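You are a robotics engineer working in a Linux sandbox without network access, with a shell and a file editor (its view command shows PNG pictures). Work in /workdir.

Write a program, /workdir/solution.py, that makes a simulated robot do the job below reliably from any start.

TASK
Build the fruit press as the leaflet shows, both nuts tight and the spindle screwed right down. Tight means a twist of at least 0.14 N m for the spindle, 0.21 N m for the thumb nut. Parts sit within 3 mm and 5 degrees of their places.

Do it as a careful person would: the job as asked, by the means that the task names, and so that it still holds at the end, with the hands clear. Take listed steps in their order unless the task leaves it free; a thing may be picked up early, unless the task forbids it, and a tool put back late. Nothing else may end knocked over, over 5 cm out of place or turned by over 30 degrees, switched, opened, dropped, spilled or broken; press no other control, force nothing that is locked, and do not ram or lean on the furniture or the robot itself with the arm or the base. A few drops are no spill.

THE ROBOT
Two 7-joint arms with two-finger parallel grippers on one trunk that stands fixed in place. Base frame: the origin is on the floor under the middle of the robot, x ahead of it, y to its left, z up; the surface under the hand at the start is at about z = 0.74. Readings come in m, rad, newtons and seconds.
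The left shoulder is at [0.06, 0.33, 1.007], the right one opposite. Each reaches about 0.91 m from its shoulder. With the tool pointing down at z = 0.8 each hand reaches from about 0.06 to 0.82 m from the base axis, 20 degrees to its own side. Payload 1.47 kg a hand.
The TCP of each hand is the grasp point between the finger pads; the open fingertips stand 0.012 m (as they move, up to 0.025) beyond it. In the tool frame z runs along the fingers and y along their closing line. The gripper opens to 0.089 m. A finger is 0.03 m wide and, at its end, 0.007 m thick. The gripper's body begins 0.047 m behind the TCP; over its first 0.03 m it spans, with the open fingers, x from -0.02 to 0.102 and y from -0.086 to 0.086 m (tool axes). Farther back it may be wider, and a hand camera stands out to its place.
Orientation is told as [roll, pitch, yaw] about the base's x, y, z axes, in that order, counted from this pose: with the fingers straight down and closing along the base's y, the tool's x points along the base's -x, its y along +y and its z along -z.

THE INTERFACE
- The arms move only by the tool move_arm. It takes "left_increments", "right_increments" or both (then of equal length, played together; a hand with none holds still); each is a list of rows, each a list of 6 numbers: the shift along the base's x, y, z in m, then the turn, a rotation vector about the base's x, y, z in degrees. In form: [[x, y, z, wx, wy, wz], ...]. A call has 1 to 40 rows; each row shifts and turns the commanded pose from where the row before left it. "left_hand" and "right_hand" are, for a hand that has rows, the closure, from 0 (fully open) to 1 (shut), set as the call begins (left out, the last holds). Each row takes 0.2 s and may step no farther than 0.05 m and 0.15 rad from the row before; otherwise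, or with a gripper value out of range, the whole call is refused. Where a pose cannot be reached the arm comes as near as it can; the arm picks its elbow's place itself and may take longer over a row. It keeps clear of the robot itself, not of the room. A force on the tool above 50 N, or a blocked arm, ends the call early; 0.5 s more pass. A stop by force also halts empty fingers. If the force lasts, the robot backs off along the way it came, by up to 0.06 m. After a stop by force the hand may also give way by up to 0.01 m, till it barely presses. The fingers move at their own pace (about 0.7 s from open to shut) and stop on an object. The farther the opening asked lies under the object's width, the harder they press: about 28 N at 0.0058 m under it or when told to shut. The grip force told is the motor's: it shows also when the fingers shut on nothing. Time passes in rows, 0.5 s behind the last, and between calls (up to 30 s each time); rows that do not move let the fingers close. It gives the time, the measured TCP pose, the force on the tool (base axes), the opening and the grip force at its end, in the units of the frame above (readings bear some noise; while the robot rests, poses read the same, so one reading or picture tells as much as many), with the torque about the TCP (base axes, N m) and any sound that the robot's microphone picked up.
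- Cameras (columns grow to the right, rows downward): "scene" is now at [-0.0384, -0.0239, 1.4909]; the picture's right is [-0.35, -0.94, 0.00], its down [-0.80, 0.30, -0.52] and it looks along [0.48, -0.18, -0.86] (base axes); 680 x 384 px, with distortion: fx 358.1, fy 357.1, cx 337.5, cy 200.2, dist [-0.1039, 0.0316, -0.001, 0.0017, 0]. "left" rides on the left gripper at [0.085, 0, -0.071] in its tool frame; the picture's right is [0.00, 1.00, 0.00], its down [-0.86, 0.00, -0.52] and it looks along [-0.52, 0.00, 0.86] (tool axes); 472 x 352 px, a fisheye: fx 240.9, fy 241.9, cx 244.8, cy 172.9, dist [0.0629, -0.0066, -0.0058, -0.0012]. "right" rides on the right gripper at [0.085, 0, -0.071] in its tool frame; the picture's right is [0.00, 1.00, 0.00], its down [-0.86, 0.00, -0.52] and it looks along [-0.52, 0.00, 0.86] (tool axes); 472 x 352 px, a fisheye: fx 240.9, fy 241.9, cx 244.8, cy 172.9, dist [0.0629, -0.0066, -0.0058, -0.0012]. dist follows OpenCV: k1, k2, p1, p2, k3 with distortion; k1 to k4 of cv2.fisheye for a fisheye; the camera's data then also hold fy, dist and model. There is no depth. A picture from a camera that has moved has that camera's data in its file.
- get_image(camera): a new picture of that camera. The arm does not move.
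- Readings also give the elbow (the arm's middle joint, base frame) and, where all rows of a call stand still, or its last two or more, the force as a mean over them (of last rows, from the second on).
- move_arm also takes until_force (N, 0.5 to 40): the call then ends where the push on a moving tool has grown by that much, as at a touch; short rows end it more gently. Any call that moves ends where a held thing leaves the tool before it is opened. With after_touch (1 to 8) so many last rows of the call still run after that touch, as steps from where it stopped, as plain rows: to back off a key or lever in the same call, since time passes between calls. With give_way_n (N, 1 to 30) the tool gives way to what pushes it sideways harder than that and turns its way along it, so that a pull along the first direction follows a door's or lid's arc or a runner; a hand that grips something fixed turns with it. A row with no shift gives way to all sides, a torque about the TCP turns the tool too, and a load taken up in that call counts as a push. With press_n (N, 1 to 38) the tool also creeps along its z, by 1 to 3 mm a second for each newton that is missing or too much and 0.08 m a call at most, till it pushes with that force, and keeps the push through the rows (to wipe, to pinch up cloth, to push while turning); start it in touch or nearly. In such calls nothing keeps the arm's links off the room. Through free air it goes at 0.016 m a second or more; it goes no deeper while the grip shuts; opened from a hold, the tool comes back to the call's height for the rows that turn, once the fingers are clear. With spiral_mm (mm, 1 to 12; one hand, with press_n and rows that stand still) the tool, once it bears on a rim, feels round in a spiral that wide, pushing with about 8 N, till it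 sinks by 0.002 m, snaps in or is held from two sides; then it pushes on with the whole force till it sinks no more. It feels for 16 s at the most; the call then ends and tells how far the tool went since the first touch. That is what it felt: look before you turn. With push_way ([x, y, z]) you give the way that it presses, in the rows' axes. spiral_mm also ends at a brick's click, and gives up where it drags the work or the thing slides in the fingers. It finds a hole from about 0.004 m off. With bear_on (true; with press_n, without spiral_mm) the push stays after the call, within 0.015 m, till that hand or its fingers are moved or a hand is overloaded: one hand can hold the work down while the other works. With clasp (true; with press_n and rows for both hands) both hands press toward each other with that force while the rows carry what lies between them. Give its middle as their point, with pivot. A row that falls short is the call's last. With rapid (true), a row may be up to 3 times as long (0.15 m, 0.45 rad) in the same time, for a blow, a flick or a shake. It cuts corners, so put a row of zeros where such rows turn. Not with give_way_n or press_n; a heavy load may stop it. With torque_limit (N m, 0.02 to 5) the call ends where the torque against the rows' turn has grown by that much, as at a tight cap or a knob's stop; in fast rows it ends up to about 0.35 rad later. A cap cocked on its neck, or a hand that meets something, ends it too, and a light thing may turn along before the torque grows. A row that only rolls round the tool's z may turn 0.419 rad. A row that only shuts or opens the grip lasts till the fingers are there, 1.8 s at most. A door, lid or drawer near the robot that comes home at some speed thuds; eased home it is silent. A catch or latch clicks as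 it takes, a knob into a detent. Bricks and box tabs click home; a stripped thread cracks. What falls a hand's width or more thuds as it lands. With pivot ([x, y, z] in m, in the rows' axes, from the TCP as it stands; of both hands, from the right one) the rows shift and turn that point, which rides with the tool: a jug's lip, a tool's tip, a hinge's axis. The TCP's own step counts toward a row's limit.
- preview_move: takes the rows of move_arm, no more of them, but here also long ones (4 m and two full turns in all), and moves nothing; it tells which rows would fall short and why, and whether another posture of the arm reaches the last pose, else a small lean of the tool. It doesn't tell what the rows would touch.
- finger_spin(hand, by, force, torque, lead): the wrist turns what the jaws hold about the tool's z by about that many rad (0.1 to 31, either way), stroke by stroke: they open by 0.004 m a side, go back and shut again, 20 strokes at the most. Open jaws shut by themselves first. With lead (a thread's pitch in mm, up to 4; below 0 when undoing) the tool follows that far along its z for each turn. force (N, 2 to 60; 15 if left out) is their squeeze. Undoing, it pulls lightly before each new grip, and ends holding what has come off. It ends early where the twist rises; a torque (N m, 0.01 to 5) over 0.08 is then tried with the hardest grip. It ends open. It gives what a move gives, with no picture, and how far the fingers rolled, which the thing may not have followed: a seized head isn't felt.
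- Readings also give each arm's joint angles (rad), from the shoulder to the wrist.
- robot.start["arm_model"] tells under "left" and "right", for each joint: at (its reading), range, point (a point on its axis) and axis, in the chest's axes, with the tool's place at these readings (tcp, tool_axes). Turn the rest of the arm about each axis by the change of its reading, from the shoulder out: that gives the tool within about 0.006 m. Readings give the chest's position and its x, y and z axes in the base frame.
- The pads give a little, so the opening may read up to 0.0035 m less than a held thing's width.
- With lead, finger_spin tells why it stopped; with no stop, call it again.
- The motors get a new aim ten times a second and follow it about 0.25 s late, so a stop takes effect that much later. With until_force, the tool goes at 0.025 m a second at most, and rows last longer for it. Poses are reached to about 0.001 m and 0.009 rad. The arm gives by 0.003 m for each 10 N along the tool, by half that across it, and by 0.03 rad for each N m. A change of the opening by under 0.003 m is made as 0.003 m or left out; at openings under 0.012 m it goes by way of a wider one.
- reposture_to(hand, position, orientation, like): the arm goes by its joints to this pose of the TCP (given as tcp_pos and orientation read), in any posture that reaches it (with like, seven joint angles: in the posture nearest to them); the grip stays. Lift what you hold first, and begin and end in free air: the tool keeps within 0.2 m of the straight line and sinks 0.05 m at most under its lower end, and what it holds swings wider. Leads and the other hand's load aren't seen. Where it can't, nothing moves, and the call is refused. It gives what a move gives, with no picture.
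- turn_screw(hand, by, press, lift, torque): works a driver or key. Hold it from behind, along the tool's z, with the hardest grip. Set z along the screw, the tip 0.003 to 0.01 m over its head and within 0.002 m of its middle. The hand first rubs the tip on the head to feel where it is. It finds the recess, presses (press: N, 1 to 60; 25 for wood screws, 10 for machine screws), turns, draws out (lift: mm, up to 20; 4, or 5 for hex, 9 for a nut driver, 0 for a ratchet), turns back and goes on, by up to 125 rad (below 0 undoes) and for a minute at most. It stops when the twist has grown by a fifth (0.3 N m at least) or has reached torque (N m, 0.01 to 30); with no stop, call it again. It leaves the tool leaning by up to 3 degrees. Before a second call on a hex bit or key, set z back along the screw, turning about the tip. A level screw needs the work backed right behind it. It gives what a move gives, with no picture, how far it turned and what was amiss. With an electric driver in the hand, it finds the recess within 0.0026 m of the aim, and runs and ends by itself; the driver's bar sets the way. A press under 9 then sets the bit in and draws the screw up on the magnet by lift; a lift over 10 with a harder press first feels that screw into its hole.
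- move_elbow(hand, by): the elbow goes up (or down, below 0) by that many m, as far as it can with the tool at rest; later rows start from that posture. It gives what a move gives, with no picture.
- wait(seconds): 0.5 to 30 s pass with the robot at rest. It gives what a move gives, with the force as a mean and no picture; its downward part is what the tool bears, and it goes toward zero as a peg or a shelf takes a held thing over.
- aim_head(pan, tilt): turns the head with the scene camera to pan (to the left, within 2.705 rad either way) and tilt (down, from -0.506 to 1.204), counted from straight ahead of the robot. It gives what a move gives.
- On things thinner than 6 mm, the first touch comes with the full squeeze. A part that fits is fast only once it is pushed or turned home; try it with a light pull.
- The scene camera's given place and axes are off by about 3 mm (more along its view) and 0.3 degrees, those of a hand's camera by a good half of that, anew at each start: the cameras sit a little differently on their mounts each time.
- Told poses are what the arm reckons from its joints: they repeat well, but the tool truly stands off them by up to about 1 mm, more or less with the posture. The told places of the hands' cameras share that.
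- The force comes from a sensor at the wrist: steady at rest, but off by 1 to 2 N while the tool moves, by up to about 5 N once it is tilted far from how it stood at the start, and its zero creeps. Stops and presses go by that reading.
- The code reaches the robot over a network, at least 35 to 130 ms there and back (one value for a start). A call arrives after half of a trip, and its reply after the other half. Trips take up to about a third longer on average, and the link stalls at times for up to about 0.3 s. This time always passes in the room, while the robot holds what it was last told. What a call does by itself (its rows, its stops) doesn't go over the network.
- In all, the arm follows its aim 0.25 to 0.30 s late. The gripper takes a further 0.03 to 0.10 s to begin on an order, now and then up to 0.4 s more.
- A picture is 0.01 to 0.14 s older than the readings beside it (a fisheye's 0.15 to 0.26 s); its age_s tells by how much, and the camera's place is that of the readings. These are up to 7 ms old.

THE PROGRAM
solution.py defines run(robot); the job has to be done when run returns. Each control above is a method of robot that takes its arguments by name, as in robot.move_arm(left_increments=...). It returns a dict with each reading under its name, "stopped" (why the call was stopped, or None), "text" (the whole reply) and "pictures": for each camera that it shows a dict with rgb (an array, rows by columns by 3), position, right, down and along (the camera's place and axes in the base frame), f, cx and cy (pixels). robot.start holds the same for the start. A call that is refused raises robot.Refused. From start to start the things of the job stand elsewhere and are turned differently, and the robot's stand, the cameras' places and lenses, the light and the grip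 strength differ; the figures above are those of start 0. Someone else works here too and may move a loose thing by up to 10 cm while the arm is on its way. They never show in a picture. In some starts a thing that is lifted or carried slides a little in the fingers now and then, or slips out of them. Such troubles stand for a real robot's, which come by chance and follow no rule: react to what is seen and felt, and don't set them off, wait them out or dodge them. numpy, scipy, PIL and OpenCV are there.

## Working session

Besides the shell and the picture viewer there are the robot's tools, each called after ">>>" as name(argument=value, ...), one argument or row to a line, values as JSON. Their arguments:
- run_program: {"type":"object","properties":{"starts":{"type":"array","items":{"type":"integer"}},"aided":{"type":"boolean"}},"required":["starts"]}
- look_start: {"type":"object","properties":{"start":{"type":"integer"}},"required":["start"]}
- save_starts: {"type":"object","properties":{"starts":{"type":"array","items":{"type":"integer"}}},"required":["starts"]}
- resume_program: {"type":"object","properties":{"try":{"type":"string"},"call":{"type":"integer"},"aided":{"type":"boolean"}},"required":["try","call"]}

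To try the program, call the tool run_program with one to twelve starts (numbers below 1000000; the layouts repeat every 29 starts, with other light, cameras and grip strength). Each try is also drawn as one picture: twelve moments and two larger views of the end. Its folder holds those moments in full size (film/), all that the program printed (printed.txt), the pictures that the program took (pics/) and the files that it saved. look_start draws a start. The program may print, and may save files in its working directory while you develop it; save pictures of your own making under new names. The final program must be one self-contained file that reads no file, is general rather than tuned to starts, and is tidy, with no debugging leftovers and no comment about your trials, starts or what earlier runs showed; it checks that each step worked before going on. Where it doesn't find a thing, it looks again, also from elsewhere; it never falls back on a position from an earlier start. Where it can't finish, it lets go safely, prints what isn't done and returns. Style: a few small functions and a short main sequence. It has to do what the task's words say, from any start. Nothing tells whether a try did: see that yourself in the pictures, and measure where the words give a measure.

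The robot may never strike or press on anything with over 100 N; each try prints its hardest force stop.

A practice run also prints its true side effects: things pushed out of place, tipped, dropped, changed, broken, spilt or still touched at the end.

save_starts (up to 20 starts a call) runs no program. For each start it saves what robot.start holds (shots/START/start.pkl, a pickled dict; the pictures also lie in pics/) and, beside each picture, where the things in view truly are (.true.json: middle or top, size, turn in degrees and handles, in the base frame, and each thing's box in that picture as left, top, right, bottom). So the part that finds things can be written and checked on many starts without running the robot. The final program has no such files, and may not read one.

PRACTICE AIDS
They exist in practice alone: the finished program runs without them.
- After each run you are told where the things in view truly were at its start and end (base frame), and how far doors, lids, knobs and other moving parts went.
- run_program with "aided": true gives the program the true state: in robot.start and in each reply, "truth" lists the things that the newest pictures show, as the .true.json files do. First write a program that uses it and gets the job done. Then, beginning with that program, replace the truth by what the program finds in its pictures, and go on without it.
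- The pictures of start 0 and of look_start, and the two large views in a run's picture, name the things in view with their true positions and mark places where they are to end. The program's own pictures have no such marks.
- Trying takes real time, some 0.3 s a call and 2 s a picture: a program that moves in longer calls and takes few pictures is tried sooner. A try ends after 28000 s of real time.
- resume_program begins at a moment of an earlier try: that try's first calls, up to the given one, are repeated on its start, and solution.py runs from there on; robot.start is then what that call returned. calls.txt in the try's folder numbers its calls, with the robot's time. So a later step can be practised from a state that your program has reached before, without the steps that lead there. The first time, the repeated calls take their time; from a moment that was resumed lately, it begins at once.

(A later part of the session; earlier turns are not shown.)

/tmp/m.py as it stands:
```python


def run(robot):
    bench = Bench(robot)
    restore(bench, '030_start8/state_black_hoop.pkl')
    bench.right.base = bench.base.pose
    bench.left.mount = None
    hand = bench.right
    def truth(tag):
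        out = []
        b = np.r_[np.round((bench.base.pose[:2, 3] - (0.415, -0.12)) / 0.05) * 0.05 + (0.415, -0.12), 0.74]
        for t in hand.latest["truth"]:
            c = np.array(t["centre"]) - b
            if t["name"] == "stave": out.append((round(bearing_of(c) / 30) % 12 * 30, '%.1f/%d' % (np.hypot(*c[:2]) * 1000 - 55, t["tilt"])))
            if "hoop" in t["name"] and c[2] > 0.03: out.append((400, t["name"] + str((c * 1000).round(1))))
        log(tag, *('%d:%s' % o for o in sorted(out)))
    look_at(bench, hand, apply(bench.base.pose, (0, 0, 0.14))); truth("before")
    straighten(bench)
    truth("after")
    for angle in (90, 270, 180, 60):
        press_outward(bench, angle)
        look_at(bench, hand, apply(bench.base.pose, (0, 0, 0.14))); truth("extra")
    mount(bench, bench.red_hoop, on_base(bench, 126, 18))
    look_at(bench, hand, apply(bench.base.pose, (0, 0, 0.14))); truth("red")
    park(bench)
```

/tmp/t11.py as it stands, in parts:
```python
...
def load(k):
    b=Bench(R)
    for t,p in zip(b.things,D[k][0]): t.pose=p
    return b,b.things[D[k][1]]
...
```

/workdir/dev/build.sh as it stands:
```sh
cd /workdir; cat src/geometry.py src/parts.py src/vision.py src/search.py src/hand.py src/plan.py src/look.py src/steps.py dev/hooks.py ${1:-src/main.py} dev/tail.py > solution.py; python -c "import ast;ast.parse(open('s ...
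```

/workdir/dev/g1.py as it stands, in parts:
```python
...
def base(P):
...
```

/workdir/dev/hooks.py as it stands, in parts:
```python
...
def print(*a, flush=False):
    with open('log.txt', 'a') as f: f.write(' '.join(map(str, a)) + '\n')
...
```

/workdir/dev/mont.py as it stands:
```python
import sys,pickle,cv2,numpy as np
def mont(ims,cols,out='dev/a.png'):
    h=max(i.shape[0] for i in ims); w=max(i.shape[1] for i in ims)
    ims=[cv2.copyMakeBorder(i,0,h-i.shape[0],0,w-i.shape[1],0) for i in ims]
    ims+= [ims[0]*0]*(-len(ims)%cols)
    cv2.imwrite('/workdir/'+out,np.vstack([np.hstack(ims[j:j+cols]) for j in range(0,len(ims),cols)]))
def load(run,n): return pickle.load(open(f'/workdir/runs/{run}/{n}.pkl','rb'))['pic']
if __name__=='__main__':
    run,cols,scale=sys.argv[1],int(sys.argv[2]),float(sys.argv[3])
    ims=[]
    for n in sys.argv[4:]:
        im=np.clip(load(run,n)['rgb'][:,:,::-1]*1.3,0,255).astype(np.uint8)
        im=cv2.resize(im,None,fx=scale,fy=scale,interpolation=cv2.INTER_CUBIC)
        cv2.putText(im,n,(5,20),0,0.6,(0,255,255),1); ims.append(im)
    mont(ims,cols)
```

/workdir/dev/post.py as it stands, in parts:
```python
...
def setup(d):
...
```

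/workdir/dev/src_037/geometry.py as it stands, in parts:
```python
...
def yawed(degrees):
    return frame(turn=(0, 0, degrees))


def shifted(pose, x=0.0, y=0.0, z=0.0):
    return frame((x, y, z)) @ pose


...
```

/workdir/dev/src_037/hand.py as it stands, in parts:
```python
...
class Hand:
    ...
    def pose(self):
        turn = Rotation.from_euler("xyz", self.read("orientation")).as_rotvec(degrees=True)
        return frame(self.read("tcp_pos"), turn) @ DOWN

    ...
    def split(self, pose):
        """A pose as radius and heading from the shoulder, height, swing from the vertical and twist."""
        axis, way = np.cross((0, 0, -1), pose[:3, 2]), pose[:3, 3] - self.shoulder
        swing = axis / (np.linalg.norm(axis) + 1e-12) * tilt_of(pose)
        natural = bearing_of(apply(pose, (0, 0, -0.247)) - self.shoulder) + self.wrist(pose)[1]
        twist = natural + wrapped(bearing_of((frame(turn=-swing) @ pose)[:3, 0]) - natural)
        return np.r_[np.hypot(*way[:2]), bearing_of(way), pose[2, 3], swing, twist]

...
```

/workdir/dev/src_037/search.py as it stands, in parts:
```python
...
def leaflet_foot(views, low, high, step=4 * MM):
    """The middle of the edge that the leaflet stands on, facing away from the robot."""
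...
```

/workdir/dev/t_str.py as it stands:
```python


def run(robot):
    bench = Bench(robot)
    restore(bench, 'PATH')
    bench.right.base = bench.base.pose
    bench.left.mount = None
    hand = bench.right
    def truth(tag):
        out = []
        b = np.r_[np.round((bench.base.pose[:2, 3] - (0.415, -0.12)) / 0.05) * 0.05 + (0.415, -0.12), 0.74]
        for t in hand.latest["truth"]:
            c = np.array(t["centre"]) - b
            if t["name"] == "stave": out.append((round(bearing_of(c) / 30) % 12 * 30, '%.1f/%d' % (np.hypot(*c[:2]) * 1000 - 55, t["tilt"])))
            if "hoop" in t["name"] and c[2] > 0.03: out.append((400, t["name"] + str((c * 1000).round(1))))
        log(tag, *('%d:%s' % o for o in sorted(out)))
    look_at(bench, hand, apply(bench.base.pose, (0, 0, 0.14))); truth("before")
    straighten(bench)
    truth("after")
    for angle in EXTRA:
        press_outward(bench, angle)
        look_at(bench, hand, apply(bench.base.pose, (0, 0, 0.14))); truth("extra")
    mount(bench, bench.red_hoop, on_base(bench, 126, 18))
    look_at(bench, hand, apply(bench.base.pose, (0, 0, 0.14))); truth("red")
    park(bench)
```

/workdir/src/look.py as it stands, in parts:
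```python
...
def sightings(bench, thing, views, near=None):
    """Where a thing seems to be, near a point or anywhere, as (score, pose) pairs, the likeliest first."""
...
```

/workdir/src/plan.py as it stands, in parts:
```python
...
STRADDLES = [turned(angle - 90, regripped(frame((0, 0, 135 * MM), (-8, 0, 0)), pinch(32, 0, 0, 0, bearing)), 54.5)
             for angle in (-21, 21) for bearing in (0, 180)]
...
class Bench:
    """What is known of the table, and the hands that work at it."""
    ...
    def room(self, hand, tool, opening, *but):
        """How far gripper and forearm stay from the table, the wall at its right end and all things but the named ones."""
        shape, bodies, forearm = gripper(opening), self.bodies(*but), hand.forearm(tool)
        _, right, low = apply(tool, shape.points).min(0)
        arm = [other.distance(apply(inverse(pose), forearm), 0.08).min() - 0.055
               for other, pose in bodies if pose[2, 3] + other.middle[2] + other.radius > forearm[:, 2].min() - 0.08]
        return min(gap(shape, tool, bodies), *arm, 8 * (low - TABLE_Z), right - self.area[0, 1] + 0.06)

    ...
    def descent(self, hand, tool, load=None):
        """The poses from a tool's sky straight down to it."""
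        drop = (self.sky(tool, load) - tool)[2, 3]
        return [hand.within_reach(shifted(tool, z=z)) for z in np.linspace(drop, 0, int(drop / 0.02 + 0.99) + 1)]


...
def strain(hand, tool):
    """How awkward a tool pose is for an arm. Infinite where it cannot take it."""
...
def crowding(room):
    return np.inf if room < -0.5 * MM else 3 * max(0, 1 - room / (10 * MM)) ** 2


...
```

```bash
cd /workdir; cat runs/040_start8/log.txt
```

```text
 496   801s before 0:-3.0/3 30:0.6/0 60:0.6/0 90:-0.0/0 120:0.1/0 150:-0.8/0 180:-0.0/0 210:-0.8/0 240:-0.8/0 270:0.0/0 300:-0.3/0 330:-0.8/0 400:black hoop[-1.  1. 59.]
 502   809s lean 0 0.66 [-3.25  0.08 -0.02]
 502   809s lean 30 0.62 [ 0.01 -0.09 -0.04]
 502   809s lean 60 0.58 [-0.02 -0.09  0.07]
 502   809s lean 90 0.60 [-0.03  0.01  0.  ]
 502   809s lean 120 0.60 [-0.13 -0.1   0.03]
 502   809s lean 150 0.58 [-0.16  0.07 -0.04]
 502   809s lean 180 0.65 [-0.11  0.1  -0.02]
 502   809s lean 210 0.63 [-0.12  0.1  -0.05]
 502   809s lean 240 0.66 [-0.15 -0.04 -0.02]
 502   809s lean 270 0.65 [-0.1   0.09  0.05]
 502   809s lean 300 0.68 [0.09 0.12 0.13]
 502   809s lean 330 0.62 [ 0.08 -0.04 -0.03]
 502   809s press 0 1 1.55
 505   821s down [ 0.01 -0.13 -0.17] [-0.9  0.2 -0.1] 32.10
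 506   823s out [ 7.41 -3.13  0.23] [-0.6  0.2 -0.3]
 513   834s lean 0 0.67 [-0.13  0.12  0.04]
 513   834s lean 30 0.64 [ 0.08 -0.08 -0.02]
 513   834s lean 60 0.58 [ 0.05 -0.13  0.04]
 513   834s lean 90 0.60 [ 0.03 -0.06  0.01]
 513   834s lean 120 0.61 [-0.09 -0.04  0.  ]
 513   834s lean 150 0.61 [-0.13  0.02 -0.04]
 513   834s lean 180 0.63 [-0.12  0.02 -0.02]
 513   834s lean 210 0.63 [-0.14  0.06 -0.06]
 513   834s lean 240 0.66 [-0.18 -0.03 -0.  ]
 513   834s lean 270 0.65 [-0.19  0.14  0.06]
 513   834s lean 300 0.67 [0.17 0.14 0.08]
 513   834s lean 330 0.63 [ 0.06  0.05 -0.05]
 513   834s after 0:0.0/0 30:0.6/0 60:0.6/0 90:-0.0/0 120:0.1/0 150:-0.8/0 180:-0.0/0 210:-0.8/0 240:-0.8/0 270:0.0/0 300:-0.3/0 330:-0.8/0 400:black hoop[-1.  1. 59.]
 513   834s press 90 2 1.54
 516   847s down [ 0.21 -0.18  0.63] [-0.5  0.3 -0.3] 31.60
 517   848s out [-2.79  7.12  0.73] [-0.5  0.3 -0.5]
 520   852s extra 0:0.0/0 30:0.6/0 60:0.6/0 90:-0.0/0 120:0.1/0 150:-0.8/0 180:-0.0/0 210:-0.8/0 240:-0.8/0 270:0.0/0 300:-0.3/0 330:-0.8/0 400:black hoop[-1.  1. 59.]
 520   852s press 270 3 1.54
 523   859s down [ 0.08 -0.27 -0.37] [-0.7  0.4 -0.3] 31.60
 524   860s out [ 2.68 -7.67 -0.17] [-0.4  0.4 -0.3]
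 527   864s extra 0:0.0/0 30:0.6/0 60:0.6/0 90:-0.0/0 120:0.1/0 150:-0.8/0 180:-0.0/0 210:-0.8/0 240:-0.8/0 270:0.0/0 300:-0.3/0 330:-0.8/0 400:black hoop[-1.  1. 59.]
 527   864s press 180 0 1.54
 530   872s down [-0.42 -0.22 -0.67] [-0.6  0.3 -0.4] 31.60
 531   873s out [-7.42  2.58  0.03] [-0.6  0.3 -0.2]
 534   877s extra 0:0.0/0 30:0.6/0 60:0.6/0 90:-0.0/0 120:0.1/0 150:-0.8/0 180:-0.0/0 210:-0.8/0 240:-0.8/0 270:0.0/0 300:-0.3/0 330:-0.8/0 400:black hoop[-1.  1. 59.]
 534   877s press 60 0 1.57
 537   886s down [-0.42 -0.15  0.33] [-0.6  0.3 -0.2] 32.40
 538   887s out [5.78 4.95 0.53] [-0.6  0.2 -0.4]
 541   892s extra 0:0.0/0 30:0.6/0 60:0.6/0 90:-0.0/0 120:0.1/0 150:-0.8/0 180:-0.0/0 210:-0.8/0 240:-0.8/0 270:0.0/0 300:-0.3/0 330:-0.8/0 400:black hoop[-1.  1. 59.]
 543   894s found red hoop 1.20+0.79 [ 653.22 -306.92  750.  ] t0 0.38+0.20 [ 661.04 -321.96  750.  ] t0
 543   894s PLAN red hoop base [  0.   0. 126.] r x-49 z9 lean0 c0.0 tw-30/35 st0.54
 546   906s hover red hoop 0.70 [ 0.42 -0.89  0.  ] [0.   0.   0.48]
 550   911s gripped 0.66 18.10 [-0.9  0.6 -0.3]
 557   920s in hand red hoop 0.44 foot [-1.53 -0.72  0.9 ] [-0.6   0.09 -1.86] TRUE [ 1.92 -0.29  0.  ] tilt 1/0.6
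 561   929s anchor 0.50 [-0.   -0.1   0.35] [0.  0.  0.1]
 566   936s mouth [ 0.65 -0.38 -8.82] [ 0.45 -0.02 -0.07] [-0.5  0.1 -2.7]
 567   938s touch [ 0.65 -0.28  0.78] [-0.4  0.3 -2.4] 18.10 0.10
 571   942s sits red hoop 0.51 [-0.11 -0.02  1.25] [ 0.49  0.81 -0.47]
 571   942s SAVED red_hoop
 573   945s red 0:0.0/0 30:0.6/0 60:0.6/0 90:-1.0/1 120:0.1/0 150:-0.8/0 180:-1.0/0 210:-0.8/0 240:-0.8/0 270:0.0/0 300:-0.3/0 330:-0.8/0 400:black hoop[-1.  1. 59.] 400:red top hoop[  0.  -1. 137.]
```

```bash
cd /workdir; diff -r src dev/src_037; ls runs | tail -3
```

```text
diff -r src/main.py dev/src_037/main.py
11d10
<         "setting the staves upright": lambda: straighten(bench),
diff -r src/plan.py dev/src_037/plan.py
84,85d83
< STRADDLES = [turned(angle - 90, regripped(frame((0, 0, 135 * MM), (-8, 0, 0)), pinch(32, 0, 0, 0, bearing)), 54.5)
<              for angle in (-21, 21) for bearing in (0, 180)]
diff -r src/steps.py dev/src_037/steps.py
315,356d314
< def leans(bench, views, angle):
<     """Whether the stave at a bearing from the middle of the press leans inward."""
<     slot = bench.base.pose @ frame(around(55 * MM, angle, 34 * MM), (0, 0, angle + 90))
<     stave = min(bench.staves, key=lambda stave: apart(stave.pose, slot))
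<     pose, match = fit(views, STAVE, slot, bench.bodies(stave), (0.2, 0.2, 0.3, 1.5, 0.2, 0.2), frame((0, 0, 9 * MM)),
<                       [(0, 0, 0, -lean, 0, 0) for lean in (0, 2, 3.5)])
<     log("lean", angle, match, turn_of(inverse(slot) @ pose))
<     return match > 0.4 and turn_of(inverse(slot) @ pose)[0] < -1.5
< 
< 
< def press_outward(bench, angle):
<     """Reach into the basket and press the stave at a bearing outward with the corner of a finger."""
<     hand, stand = bench.right, bench.base.pose @ yawed(angle)
< 
<     def cost(grip):
<         rooms = [bench.room(hand, pose, grip.shut) for pose in bench.descent(hand, stand @ grip.pose)]
<         return strain(hand, stand @ grip.pose) + crowding(min(rooms))
< 
<     grip = min(STRADDLES, key=cost)
<     log("press", angle, STRADDLES.index(grip), cost(grip))
<     if cost(grip) < np.inf:
<         tool = stand @ grip.pose
<         travel(bench, hand, shifted(tool, z=0.02), opening=grip.width)
<         hand.creep(tool, force=4)
<         log("down", (hand.pose - tool)[:3, 3] / MM, hand.read("contact_force"), hand.read("grip_width") / MM)
<         hand.creep(shifted(hand.pose, *around(7.5 * MM, bearing_of((tool - stand)[:3, 3]))), force=4, step=1.5 * MM)
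<         log("out", (hand.pose - tool)[:3, 3] / MM, hand.read("contact_force"))
<         hand.move(shifted(tool, z=0.02), pace=0.5)
< 
< 
< def straighten(bench):
<     """The black hoop may tip a stave on its way down. Set such staves upright again."""
<     for _ in range(3):
<         views = look_around(bench, bench.right, apply(bench.base.pose, (0, 0, 0.14)))
<         if not (leaning := [angle for angle in range(0, 360, 30) if leans(bench, views, angle)]):
<             return
<         for angle in leaning:
<             with contextlib.suppress(Trouble):
<                 press_outward(bench, angle)
<     print("A stave may still lean a little.")
< 
< 
038_start114
039_start8
040_start8
```

```bash
cd /workdir/dev; cat > e5.py <<'E'
from common import *
class R: start={}
done=set()
for f in sorted(glob.glob('/workdir/runs/03[023]_*/state_black_hoop.pkl')):
    s=pickle.load(open(f,'rb')); key=tuple(np.round((s['poses'][1][:2,3]-(0.415,-0.12))/0.05).astype(int))
    if key in done: continue
    done.add(key)
    b=Bench(R)
    for t,p in zip(b.things,s['poses']): t.pose=p
    hand=b.right; out=[]
    for angle in range(0,360,30):
        stand = b.base.pose @ yawed(angle)
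        c=[strain(hand, stand @ g.pose) + crowding(min(b.room(hand, pose, g.shut) for pose in b.descent(hand, stand @ g.pose))) for g in STRADDLES]
        out.append('%d/%.1f'%(np.argmin(c),min(c)))
    print(b.base.pose[:2,3],' '.join(out),flush=True)
E
python e5.py; sed -n '540,552p' ../runs/037_start115/calls.txt
cat > e8.py <<'E'
from post import *
V,b,m=setup('../runs/037_start115')
b.black_hoop.pose=shifted(b.base.pose,z=0.05); b.plate.pose=shifted(b.base.pose,z=0.034)
b.leaflet.pose=leaflet_foot(V[:6], (0.45, -0.92), (1.3, 0.5))
b.red_hoop.pose=sightings(b,b.red_hoop,V[:6])[0][1]
pickle.dump(dict(poses=[t.pose for t in b.things],mounts=[V[0].mount,None],busy='right',n=546),open('/workdir/runs/037_start115/state_made.pkl','wb'))
print(b.base.pose,b.red_hoop.pose)
E
python e8.py; ls ../runs/037_start115/pics | grep -E "^5[3-5].*png"
```

```text
[ 0.4135 -0.1209] 1/1.5 1/1.6 0/1.6 2/1.5 2/1.5 0/1.5 0/1.5 0/1.6 1/1.6 3/1.5 3/1.5 1/1.5
[ 0.4656 -0.171 ] 1/1.5 2/1.6 0/1.6 2/1.5 2/1.5 0/1.5 0/1.5 3/1.5 1/1.6 3/1.5 3/1.5 1/1.5
[ 0.6156 -0.1718] 1/1.6 2/1.6 0/1.6 2/1.5 2/1.5 0/1.5 0/1.5 3/1.5 1/1.6 3/1.5 3/1.5 1/1.5
[ 0.4652 -0.2214] 1/1.6 2/1.6 0/1.6 2/1.5 2/1.5 0/1.5 0/1.5 3/1.5 1/1.6 3/1.5 3/1.5 1/1.5
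[ 0.5162 -0.1719] 1/1.5 2/1.6 0/1.6 2/1.5 2/1.5 0/1.5 0/1.5 3/1.5 1/1.6 3/1.5 3/1.5 1/1.5
[ 0.4634 -0.1202] 1/1.5 2/1.6 0/1.6 2/1.5 2/1.5 0/1.5 0/1.5 3/1.6 1/1.6 3/1.5 3/1.5 1/1.5
[ 0.5669 -0.2191] 1/1.6 2/1.6 0/1.6 2/1.5 2/1.5 0/1.5 0/1.5 3/1.5 1/1.6 3/1.5 3/1.5 1/1.5
[ 0.4173 -0.1708] 1/1.5 2/1.6 0/1.6 2/1.5 2/1.5 0/1.5 0/1.5 3/1.6 1/1.6 3/1.5 3/1.5 1/1.5
[ 0.4154 -0.2711] 1/1.6 2/1.5 0/1.6 2/1.5 2/1.5 0/1.5 0/1.5 3/1.5 1/1.5 1/1.5 3/1.5 1/1.5
[ 0.4662 -0.2693] 1/1.6 2/1.5 0/1.6 2/1.5 2/1.5 0/1.5 0/1.5 3/1.5 1/1.5 1/1.5 3/1.5 1/1.5
[ 0.4141 -0.2195] 1/1.6 2/1.6 0/1.6 2/1.5 2/1.5 0/1.5 0/1.5 3/1.5 1/1.6 3/1.5 3/1.5 1/1.5
540 999.0 s get_image
541 1002.5 s move_arm
542 1002.5 s get_image
543 1005.4 s move_arm
544 1005.4 s get_image
545 1009.0 s move_arm
546 1009.1 s get_image
547 1012.7 s move_arm
548 1012.8 s get_image
549 1017.0 s move_arm
550 1017.0 s get_image
551 1019.7 s move_arm
552 1019.7 s get_image
[[ 1.      0.0043  0.      0.4176]
 [-0.0043  1.      0.     -0.2187]
 [ 0.      0.      1.      0.7369]
 [ 0.      0.      0.      1.    ]] [[ 0.1277 -0.9918  0.      0.5246]
 [ 0.9918  0.1277  0.     -0.4418]
 [ 0.      0.      1.      0.74  ]
 [ 0.      0.      0.      1.    ]]
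538_right.png
540_right.png
542_right.png
547_right.png
557_right.png
559_right.png
```

```bash
cd /workdir/runs/037_start115; python - <<'E'
import glob,os
c=[l.split() for l in open('calls.txt')]
g=[int(x[0]) for x in c if x[-1]=='get_image']
p=sorted(int(os.path.basename(f).split('_')[0]) for f in glob.glob('pics/*.png') if not os.path.basename(f).startswith('000'))
print(len(g),len(p),[(a,b) for a,b in zip(g,p) if 520<b<580])
E
sed -n '500,516p' calls.txt
```

```text
216 216 [(476, 523), (478, 525), (481, 528), (490, 538), (492, 540), (494, 542), (499, 547), (509, 557), (511, 559), (514, 563), (520, 569), (522, 571), (524, 573), (528, 577)]
500 921.7 s move_arm
501 922.8 s move_arm
502 923.8 s move_arm
503 924.8 s move_arm
504 927.0 s move_arm
505 934.0 s move_arm
506 935.0 s move_arm
507 936.0 s move_arm
508 937.2 s move_arm
509 937.3 s get_image
510 940.0 s move_arm
511 940.0 s get_image
512 944.2 s move_arm
513 952.0 s move_arm
514 952.0 s get_image
515 953.1 s move_arm
516 954.9 s move_arm
```

```bash
cd /workdir; sed 's#PATH#037_start115/state_made.pkl#; s#EXTRA#()#' dev/t_str.py > /tmp/m.py; sh dev/build.sh /tmp/m.py && echo built; tail -32 solution.py | head -8
```

```text
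built


def run(robot):
    bench = Bench(robot)
    restore(bench, '037_start115/state_made.pkl')
    bench.right.base = bench.base.pose
    bench.left.mount = None
    hand = bench.right
```

>>> resume_program(
  try="037_start115",
  call=508,
  aided=true,
)

```text
start 115: the program ran to its end; ended at 990 s after 26 calls; force stops 0; side effects: none; picture: runs/041_start115/film.png
truly, at the start (base frame, m): stave middle [0.478, 0.1, 0.801], turned -98.0 degrees; stave middle [0.544, 0.056, 0.801], turned -98.0 degrees; stave middle [0.463, -0.001, 0.801], turned -98.0 degrees; stave middle [0.534, -0.012, 0.801], turned -98.0 degrees; stave middle [0.554, 0.123, 0.801], turned -98.0 degrees; stave middle [0.468, 0.032, 0.801], turned -98.0 degrees; stave middle [0.53, -0.045, 0.801], turned -98.0 degrees; stave middle [0.458, -0.035, 0.801], turned -98.0 degrees; stave middle [0.549, 0.089, 0.801], turned -98.0 degrees; stave middle [0.483, 0.133, 0.801], turned -98.0 degrees; stave middle [0.539, 0.022, 0.801], turned -98.0 degrees; stave middle [0.473, 0.066, 0.801], turned -98.0 degrees; black hoop middle [0.333, 0.069, 0.749], turned -99.0 degrees; red top hoop middle [0.521, -0.445, 0.75], turned 83.0 degrees; pressing plate middle [0.346, -0.648, 0.761], turned 32.0 degrees; pressing block middle [0.471, -0.657, 0.806], turned 91.0 degrees
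truly, at the end (base frame, m): stave middle [0.462, -0.192, 0.829], turned 120.0 degrees; stave middle [0.443, -0.172, 0.829], turned 150.0 degrees; stave middle [0.367, -0.247, 0.829], turned 121.0 degrees; stave middle [0.443, -0.267, 0.829], turned -150.0 degrees; stave middle [0.415, -0.165, 0.829], turned 0.0 degrees; stave middle [0.36, -0.22, 0.829], turned 91.0 degrees; stave middle [0.388, -0.172, 0.829], turned -150.0 degrees; stave middle [0.387, -0.267, 0.829], turned 149.0 degrees; stave middle [0.47, -0.22, 0.829], turned -91.0 degrees; stave middle [0.415, -0.274, 0.829], turned 0.0 degrees; stave middle [0.462, -0.247, 0.829], turned 60.0 degrees; stave middle [0.367, -0.192, 0.829], turned 60.0 degrees; black hoop middle [0.415, -0.219, 0.799], turned -179.0 degrees; red top hoop middle [0.521, -0.445, 0.75], turned 83.0 degrees; pressing plate middle [0.415, -0.22, 0.795], turned 92.0 degrees; pressing block middle [0.415, -0.22, 0.854], turned 153.0 degrees
CRASH ValueError('matmul: Input operand 0 does not have enough dimensions (has 0, gufunc core with signature (n?,k),(k,m?)->(n?,m?) requires 1)')
```

```bash
cd /workdir; cat runs/041_start115/log.txt
```

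```text
 548   940s before 0:-0.0/0 30:-0.3/0 60:0.6/0 90:-0.0/0 120:0.1/0 150:0.6/0 180:-0.0/0 210:0.1/0 240:-0.3/0 270:-3.0/4 300:-0.8/1 330:0.1/0 400:black hoop[ 0.  1. 59.]
 554   948s lean 0 0.56 [-0.65  0.18 -0.02]
 554   948s lean 30 0.48 [ 0.09  0.46 -0.03]
 554   948s lean 60 0.48 [0.18 0.37 0.06]
 554   948s lean 90 0.52 [ 0.47  0.24 -0.02]
 554   948s lean 120 0.47 [ 0.6   0.11 -0.01]
 554   948s lean 150 0.41 [ 1.37 -0.19 -0.02]
 554   948s lean 180 0.52 [ 0.56 -0.46  0.02]
 554   948s lean 210 0.47 [ 0.25 -0.4   0.03]
 554   948s lean 240 0.53 [-0.13 -0.4  -0.05]
 554   948s lean 270 0.53 [-3.63 -0.42  0.02]
 554   948s lean 300 0.44 [-1.57 -0.05 -0.01]
 554   948s lean 330 0.51 [-0.99  0.06  0.02]
 554   948s press 270 3 1.54
 557   959s down [ 0.48 -0.11  0.45] [0.  0.7 0.4] 32.00
 558   961s out [ 3.08 -7.51  0.35] [-0.1  0.7  0.2]
 559   962s press 300 3 1.54
 562   970s down [-0.35  0.18  0.05] [-0.1  0.4  0.2] 32.00
 563   972s out [ 5.55 -4.42  0.35] [-0.3  0.6  0.1]
 570   982s lean 0 0.58 [-0.4   0.09 -0.06]
 570   982s lean 30 0.51 [ 0.18  0.31 -0.03]
 570   982s lean 60 0.47 [0.82 0.15 0.05]
 570   982s lean 90 0.54 [0.5  0.02 0.03]
 570   982s lean 120 0.52 [ 0.6  -0.01  0.03]
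 570   982s lean 150 0.50 [ 0.79 -0.18 -0.05]
 570   982s lean 180 0.51 [ 0.28 -0.4   0.05]
 570   982s lean 210 0.58 [ 0.15 -0.38  0.01]
 570   982s lean 240 0.56 [-0.1  -0.37 -0.03]
 570   982s lean 270 0.54 [-0.65 -0.31 -0.01]
 570   982s lean 300 0.48 [-0.82 -0.01 -0.01]
 570   982s lean 330 0.54 [-0.74  0.12  0.01]
 570   982s after 0:-0.0/0 30:-0.3/0 60:0.6/0 90:-0.0/0 120:0.1/0 150:0.6/0 180:-0.0/0 210:0.1/0 240:-0.3/0 270:-1.0/0 300:-0.3/0 330:-0.8/0 400:black hoop[ 0.  1. 59.]
 572   990s found red hoop 1.19+0.61 [ 523.13 -442.79  750.  ] t0 0.38+0.18 [ 525.59 -460.8   750.  ] t0
Traceback (most recent call last):
  File "solution.py", line 1602, in run
    try: _run(robot)
         ~~~~^^^^^^^
  File "solution.py", line 1595, in run
    mount(bench, bench.red_hoop, on_base(bench, 126, 18))
    ~~~~~^^^^^^^^^^^^^^^^^^^^^^^^^^^^^^^^^^^^^^^^^^^^^^^^
  File "solution.py", line 1435, in mount
    install(bench, [thing], seat)
    ~~~~~~~^^^^^^^^^^^^^^^^^^^^^^
  File "solution.py", line 1381, in install
    plan, first = None, bench.strays(things) if bench.mishaps.count(None) % 3 < 2 else []
                        ~~~~~~~~~~~~^^^^^^^^
  File "solution.py", line 739, in strays
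    return [thing for thing in things if thing.pose is not None and thing not in self.racked()
                                                                                 ~~~~~~~~~~~^^
  File "solution.py", line 735, in racked
    and any(apart(stave.pose, self.rack.pose @ pocket) < 5 * MM for pocket in POCKETS)]
        ~~~^^^^^^^^^^^^^^^^^^^^^^^^^^^^^^^^^^^^^^^^^^^^^^^^^^^^^^^^^^^^^^^^^^^^^^^^^^^
  File "solution.py", line 735, in <genexpr>
    and any(apart(stave.pose, self.rack.pose @ pocket) < 5 * MM for pocket in POCKETS)]
                              ~~~~~~~~~~~~~~~^~~~~~~~
ValueError: matmul: Input operand 0 does not have enough dimensions (has 0, gufunc core with signature (n?,k),(k,m?)->(n?,m?) requires 1)
```

```bash
cd /workdir; python dev/final.py; rm -rf dev/src_042; cp -r src dev/src_042; cp solution.py dev/final_042.py; diff dev/final_037.py solution.py; grep -nE "log\(|save\(|open\(|pickle|truth|DEV" solution.py; tail -28 solution.py
```

```text
unused in search {'score'}
never called run
1508 lines; longest 149
652a653,654
> STRADDLES = [turned(angle - 90, regripped(frame((0, 0, 135 * MM), (-8, 0, 0)), pinch(32, 0, 0, 0, bearing)), 54.5)
>              for angle in (-21, 21) for bearing in (0, 180)]
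1423a1426,1463
> def leans(bench, views, angle):
>     """Whether the stave at a bearing from the middle of the press leans inward."""
>     slot = bench.base.pose @ frame(around(55 * MM, angle, 34 * MM), (0, 0, angle + 90))
>     stave = min(bench.staves, key=lambda stave: apart(stave.pose, slot))
>     pose, match = fit(views, STAVE, slot, bench.bodies(stave), (0.2, 0.2, 0.3, 1.5, 0.2, 0.2), frame((0, 0, 9 * MM)),
>                       [(0, 0, 0, -lean, 0, 0) for lean in (0, 2, 3.5)])
>     return match > 0.4 and turn_of(inverse(slot) @ pose)[0] < -1.5
> 
> 
> def press_outward(bench, angle):
>     """Reach into the basket and press the stave at a bearing outward with the corner of a finger."""
>     hand, stand = bench.right, bench.base.pose @ yawed(angle)
> 
>     def cost(grip):
>         rooms = [bench.room(hand, pose, grip.shut) for pose in bench.descent(hand, stand @ grip.pose)]
>         return strain(hand, stand @ grip.pose) + crowding(min(rooms))
> 
>     grip = min(STRADDLES, key=cost)
>     if cost(grip) < np.inf:
>         tool = stand @ grip.pose
>         travel(bench, hand, shifted(tool, z=0.02), opening=grip.width)
>         hand.creep(tool, force=4)
>         hand.creep(shifted(hand.pose, *around(7.5 * MM, bearing_of((tool - stand)[:3, 3]))), force=4, step=1.5 * MM)
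>         hand.move(shifted(tool, z=0.02), pace=0.5)
> 
> 
> def straighten(bench):
>     """The black hoop may tip a stave on its way down. Set such staves upright again."""
>     for _ in range(3):
>         views = look_around(bench, bench.right, apply(bench.base.pose, (0, 0, 0.14)))
>         if not (leaning := [angle for angle in range(0, 360, 30) if leans(bench, views, angle)]):
>             return
>         for angle in leaning:
>             with contextlib.suppress(Trouble):
>                 press_outward(bench, angle)
>     print("A stave may still lean a little.")
> 
> 
1454a1495
>         "setting the staves upright": lambda: straighten(bench),
237:        red, green, blue = np.moveaxis(np.log(self.image + 6), -1, 0)

def mount_spindle(bench):
    seat = on_base(bench, 198, 2, yaws=range(0, 180, 20), threaded=True)
    screw_on(bench, bench.spindle, seat, SPINDLE_GRIPS[0], pitch=4 * MM, stroke=None, torque=0.21, height=181 * MM)


def run(robot):
    bench = Bench(robot)
    steps = {
        "finding the parts": lambda: survey(bench),
        "plate": lambda: mount(bench, bench.plate, on_base(bench, 34, 16)),
        "block": lambda: mount(bench, bench.block, on_base(bench, 48, 28)),
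        "staves": lambda: mount_staves(bench),
        "black hoop": lambda: mount(bench, bench.black_hoop, on_base(bench, 50, 94)),
        "setting the staves upright": lambda: straighten(bench),
        "red hoop": lambda: mount(bench, bench.red_hoop, on_base(bench, 126, 18)),
        "crossbar": lambda: mount(bench, bench.bar, on_base(bench, 184, 30, yaws=[90])),
        "first thumb nut": lambda: mount_nut(bench, bench.nuts[0], -1),
        "second thumb nut": lambda: mount_nut(bench, bench.nuts[1], 1),
        "spindle": lambda: mount_spindle(bench),
    }
    for number, (name, step) in enumerate(steps.items()):
        try:
            step()
        except Trouble as trouble:
            print(f"Stopped at the step '{name}': {trouble}. Not done: {', '.join(list(steps)[number:])}.")
            break
    park(bench)
```

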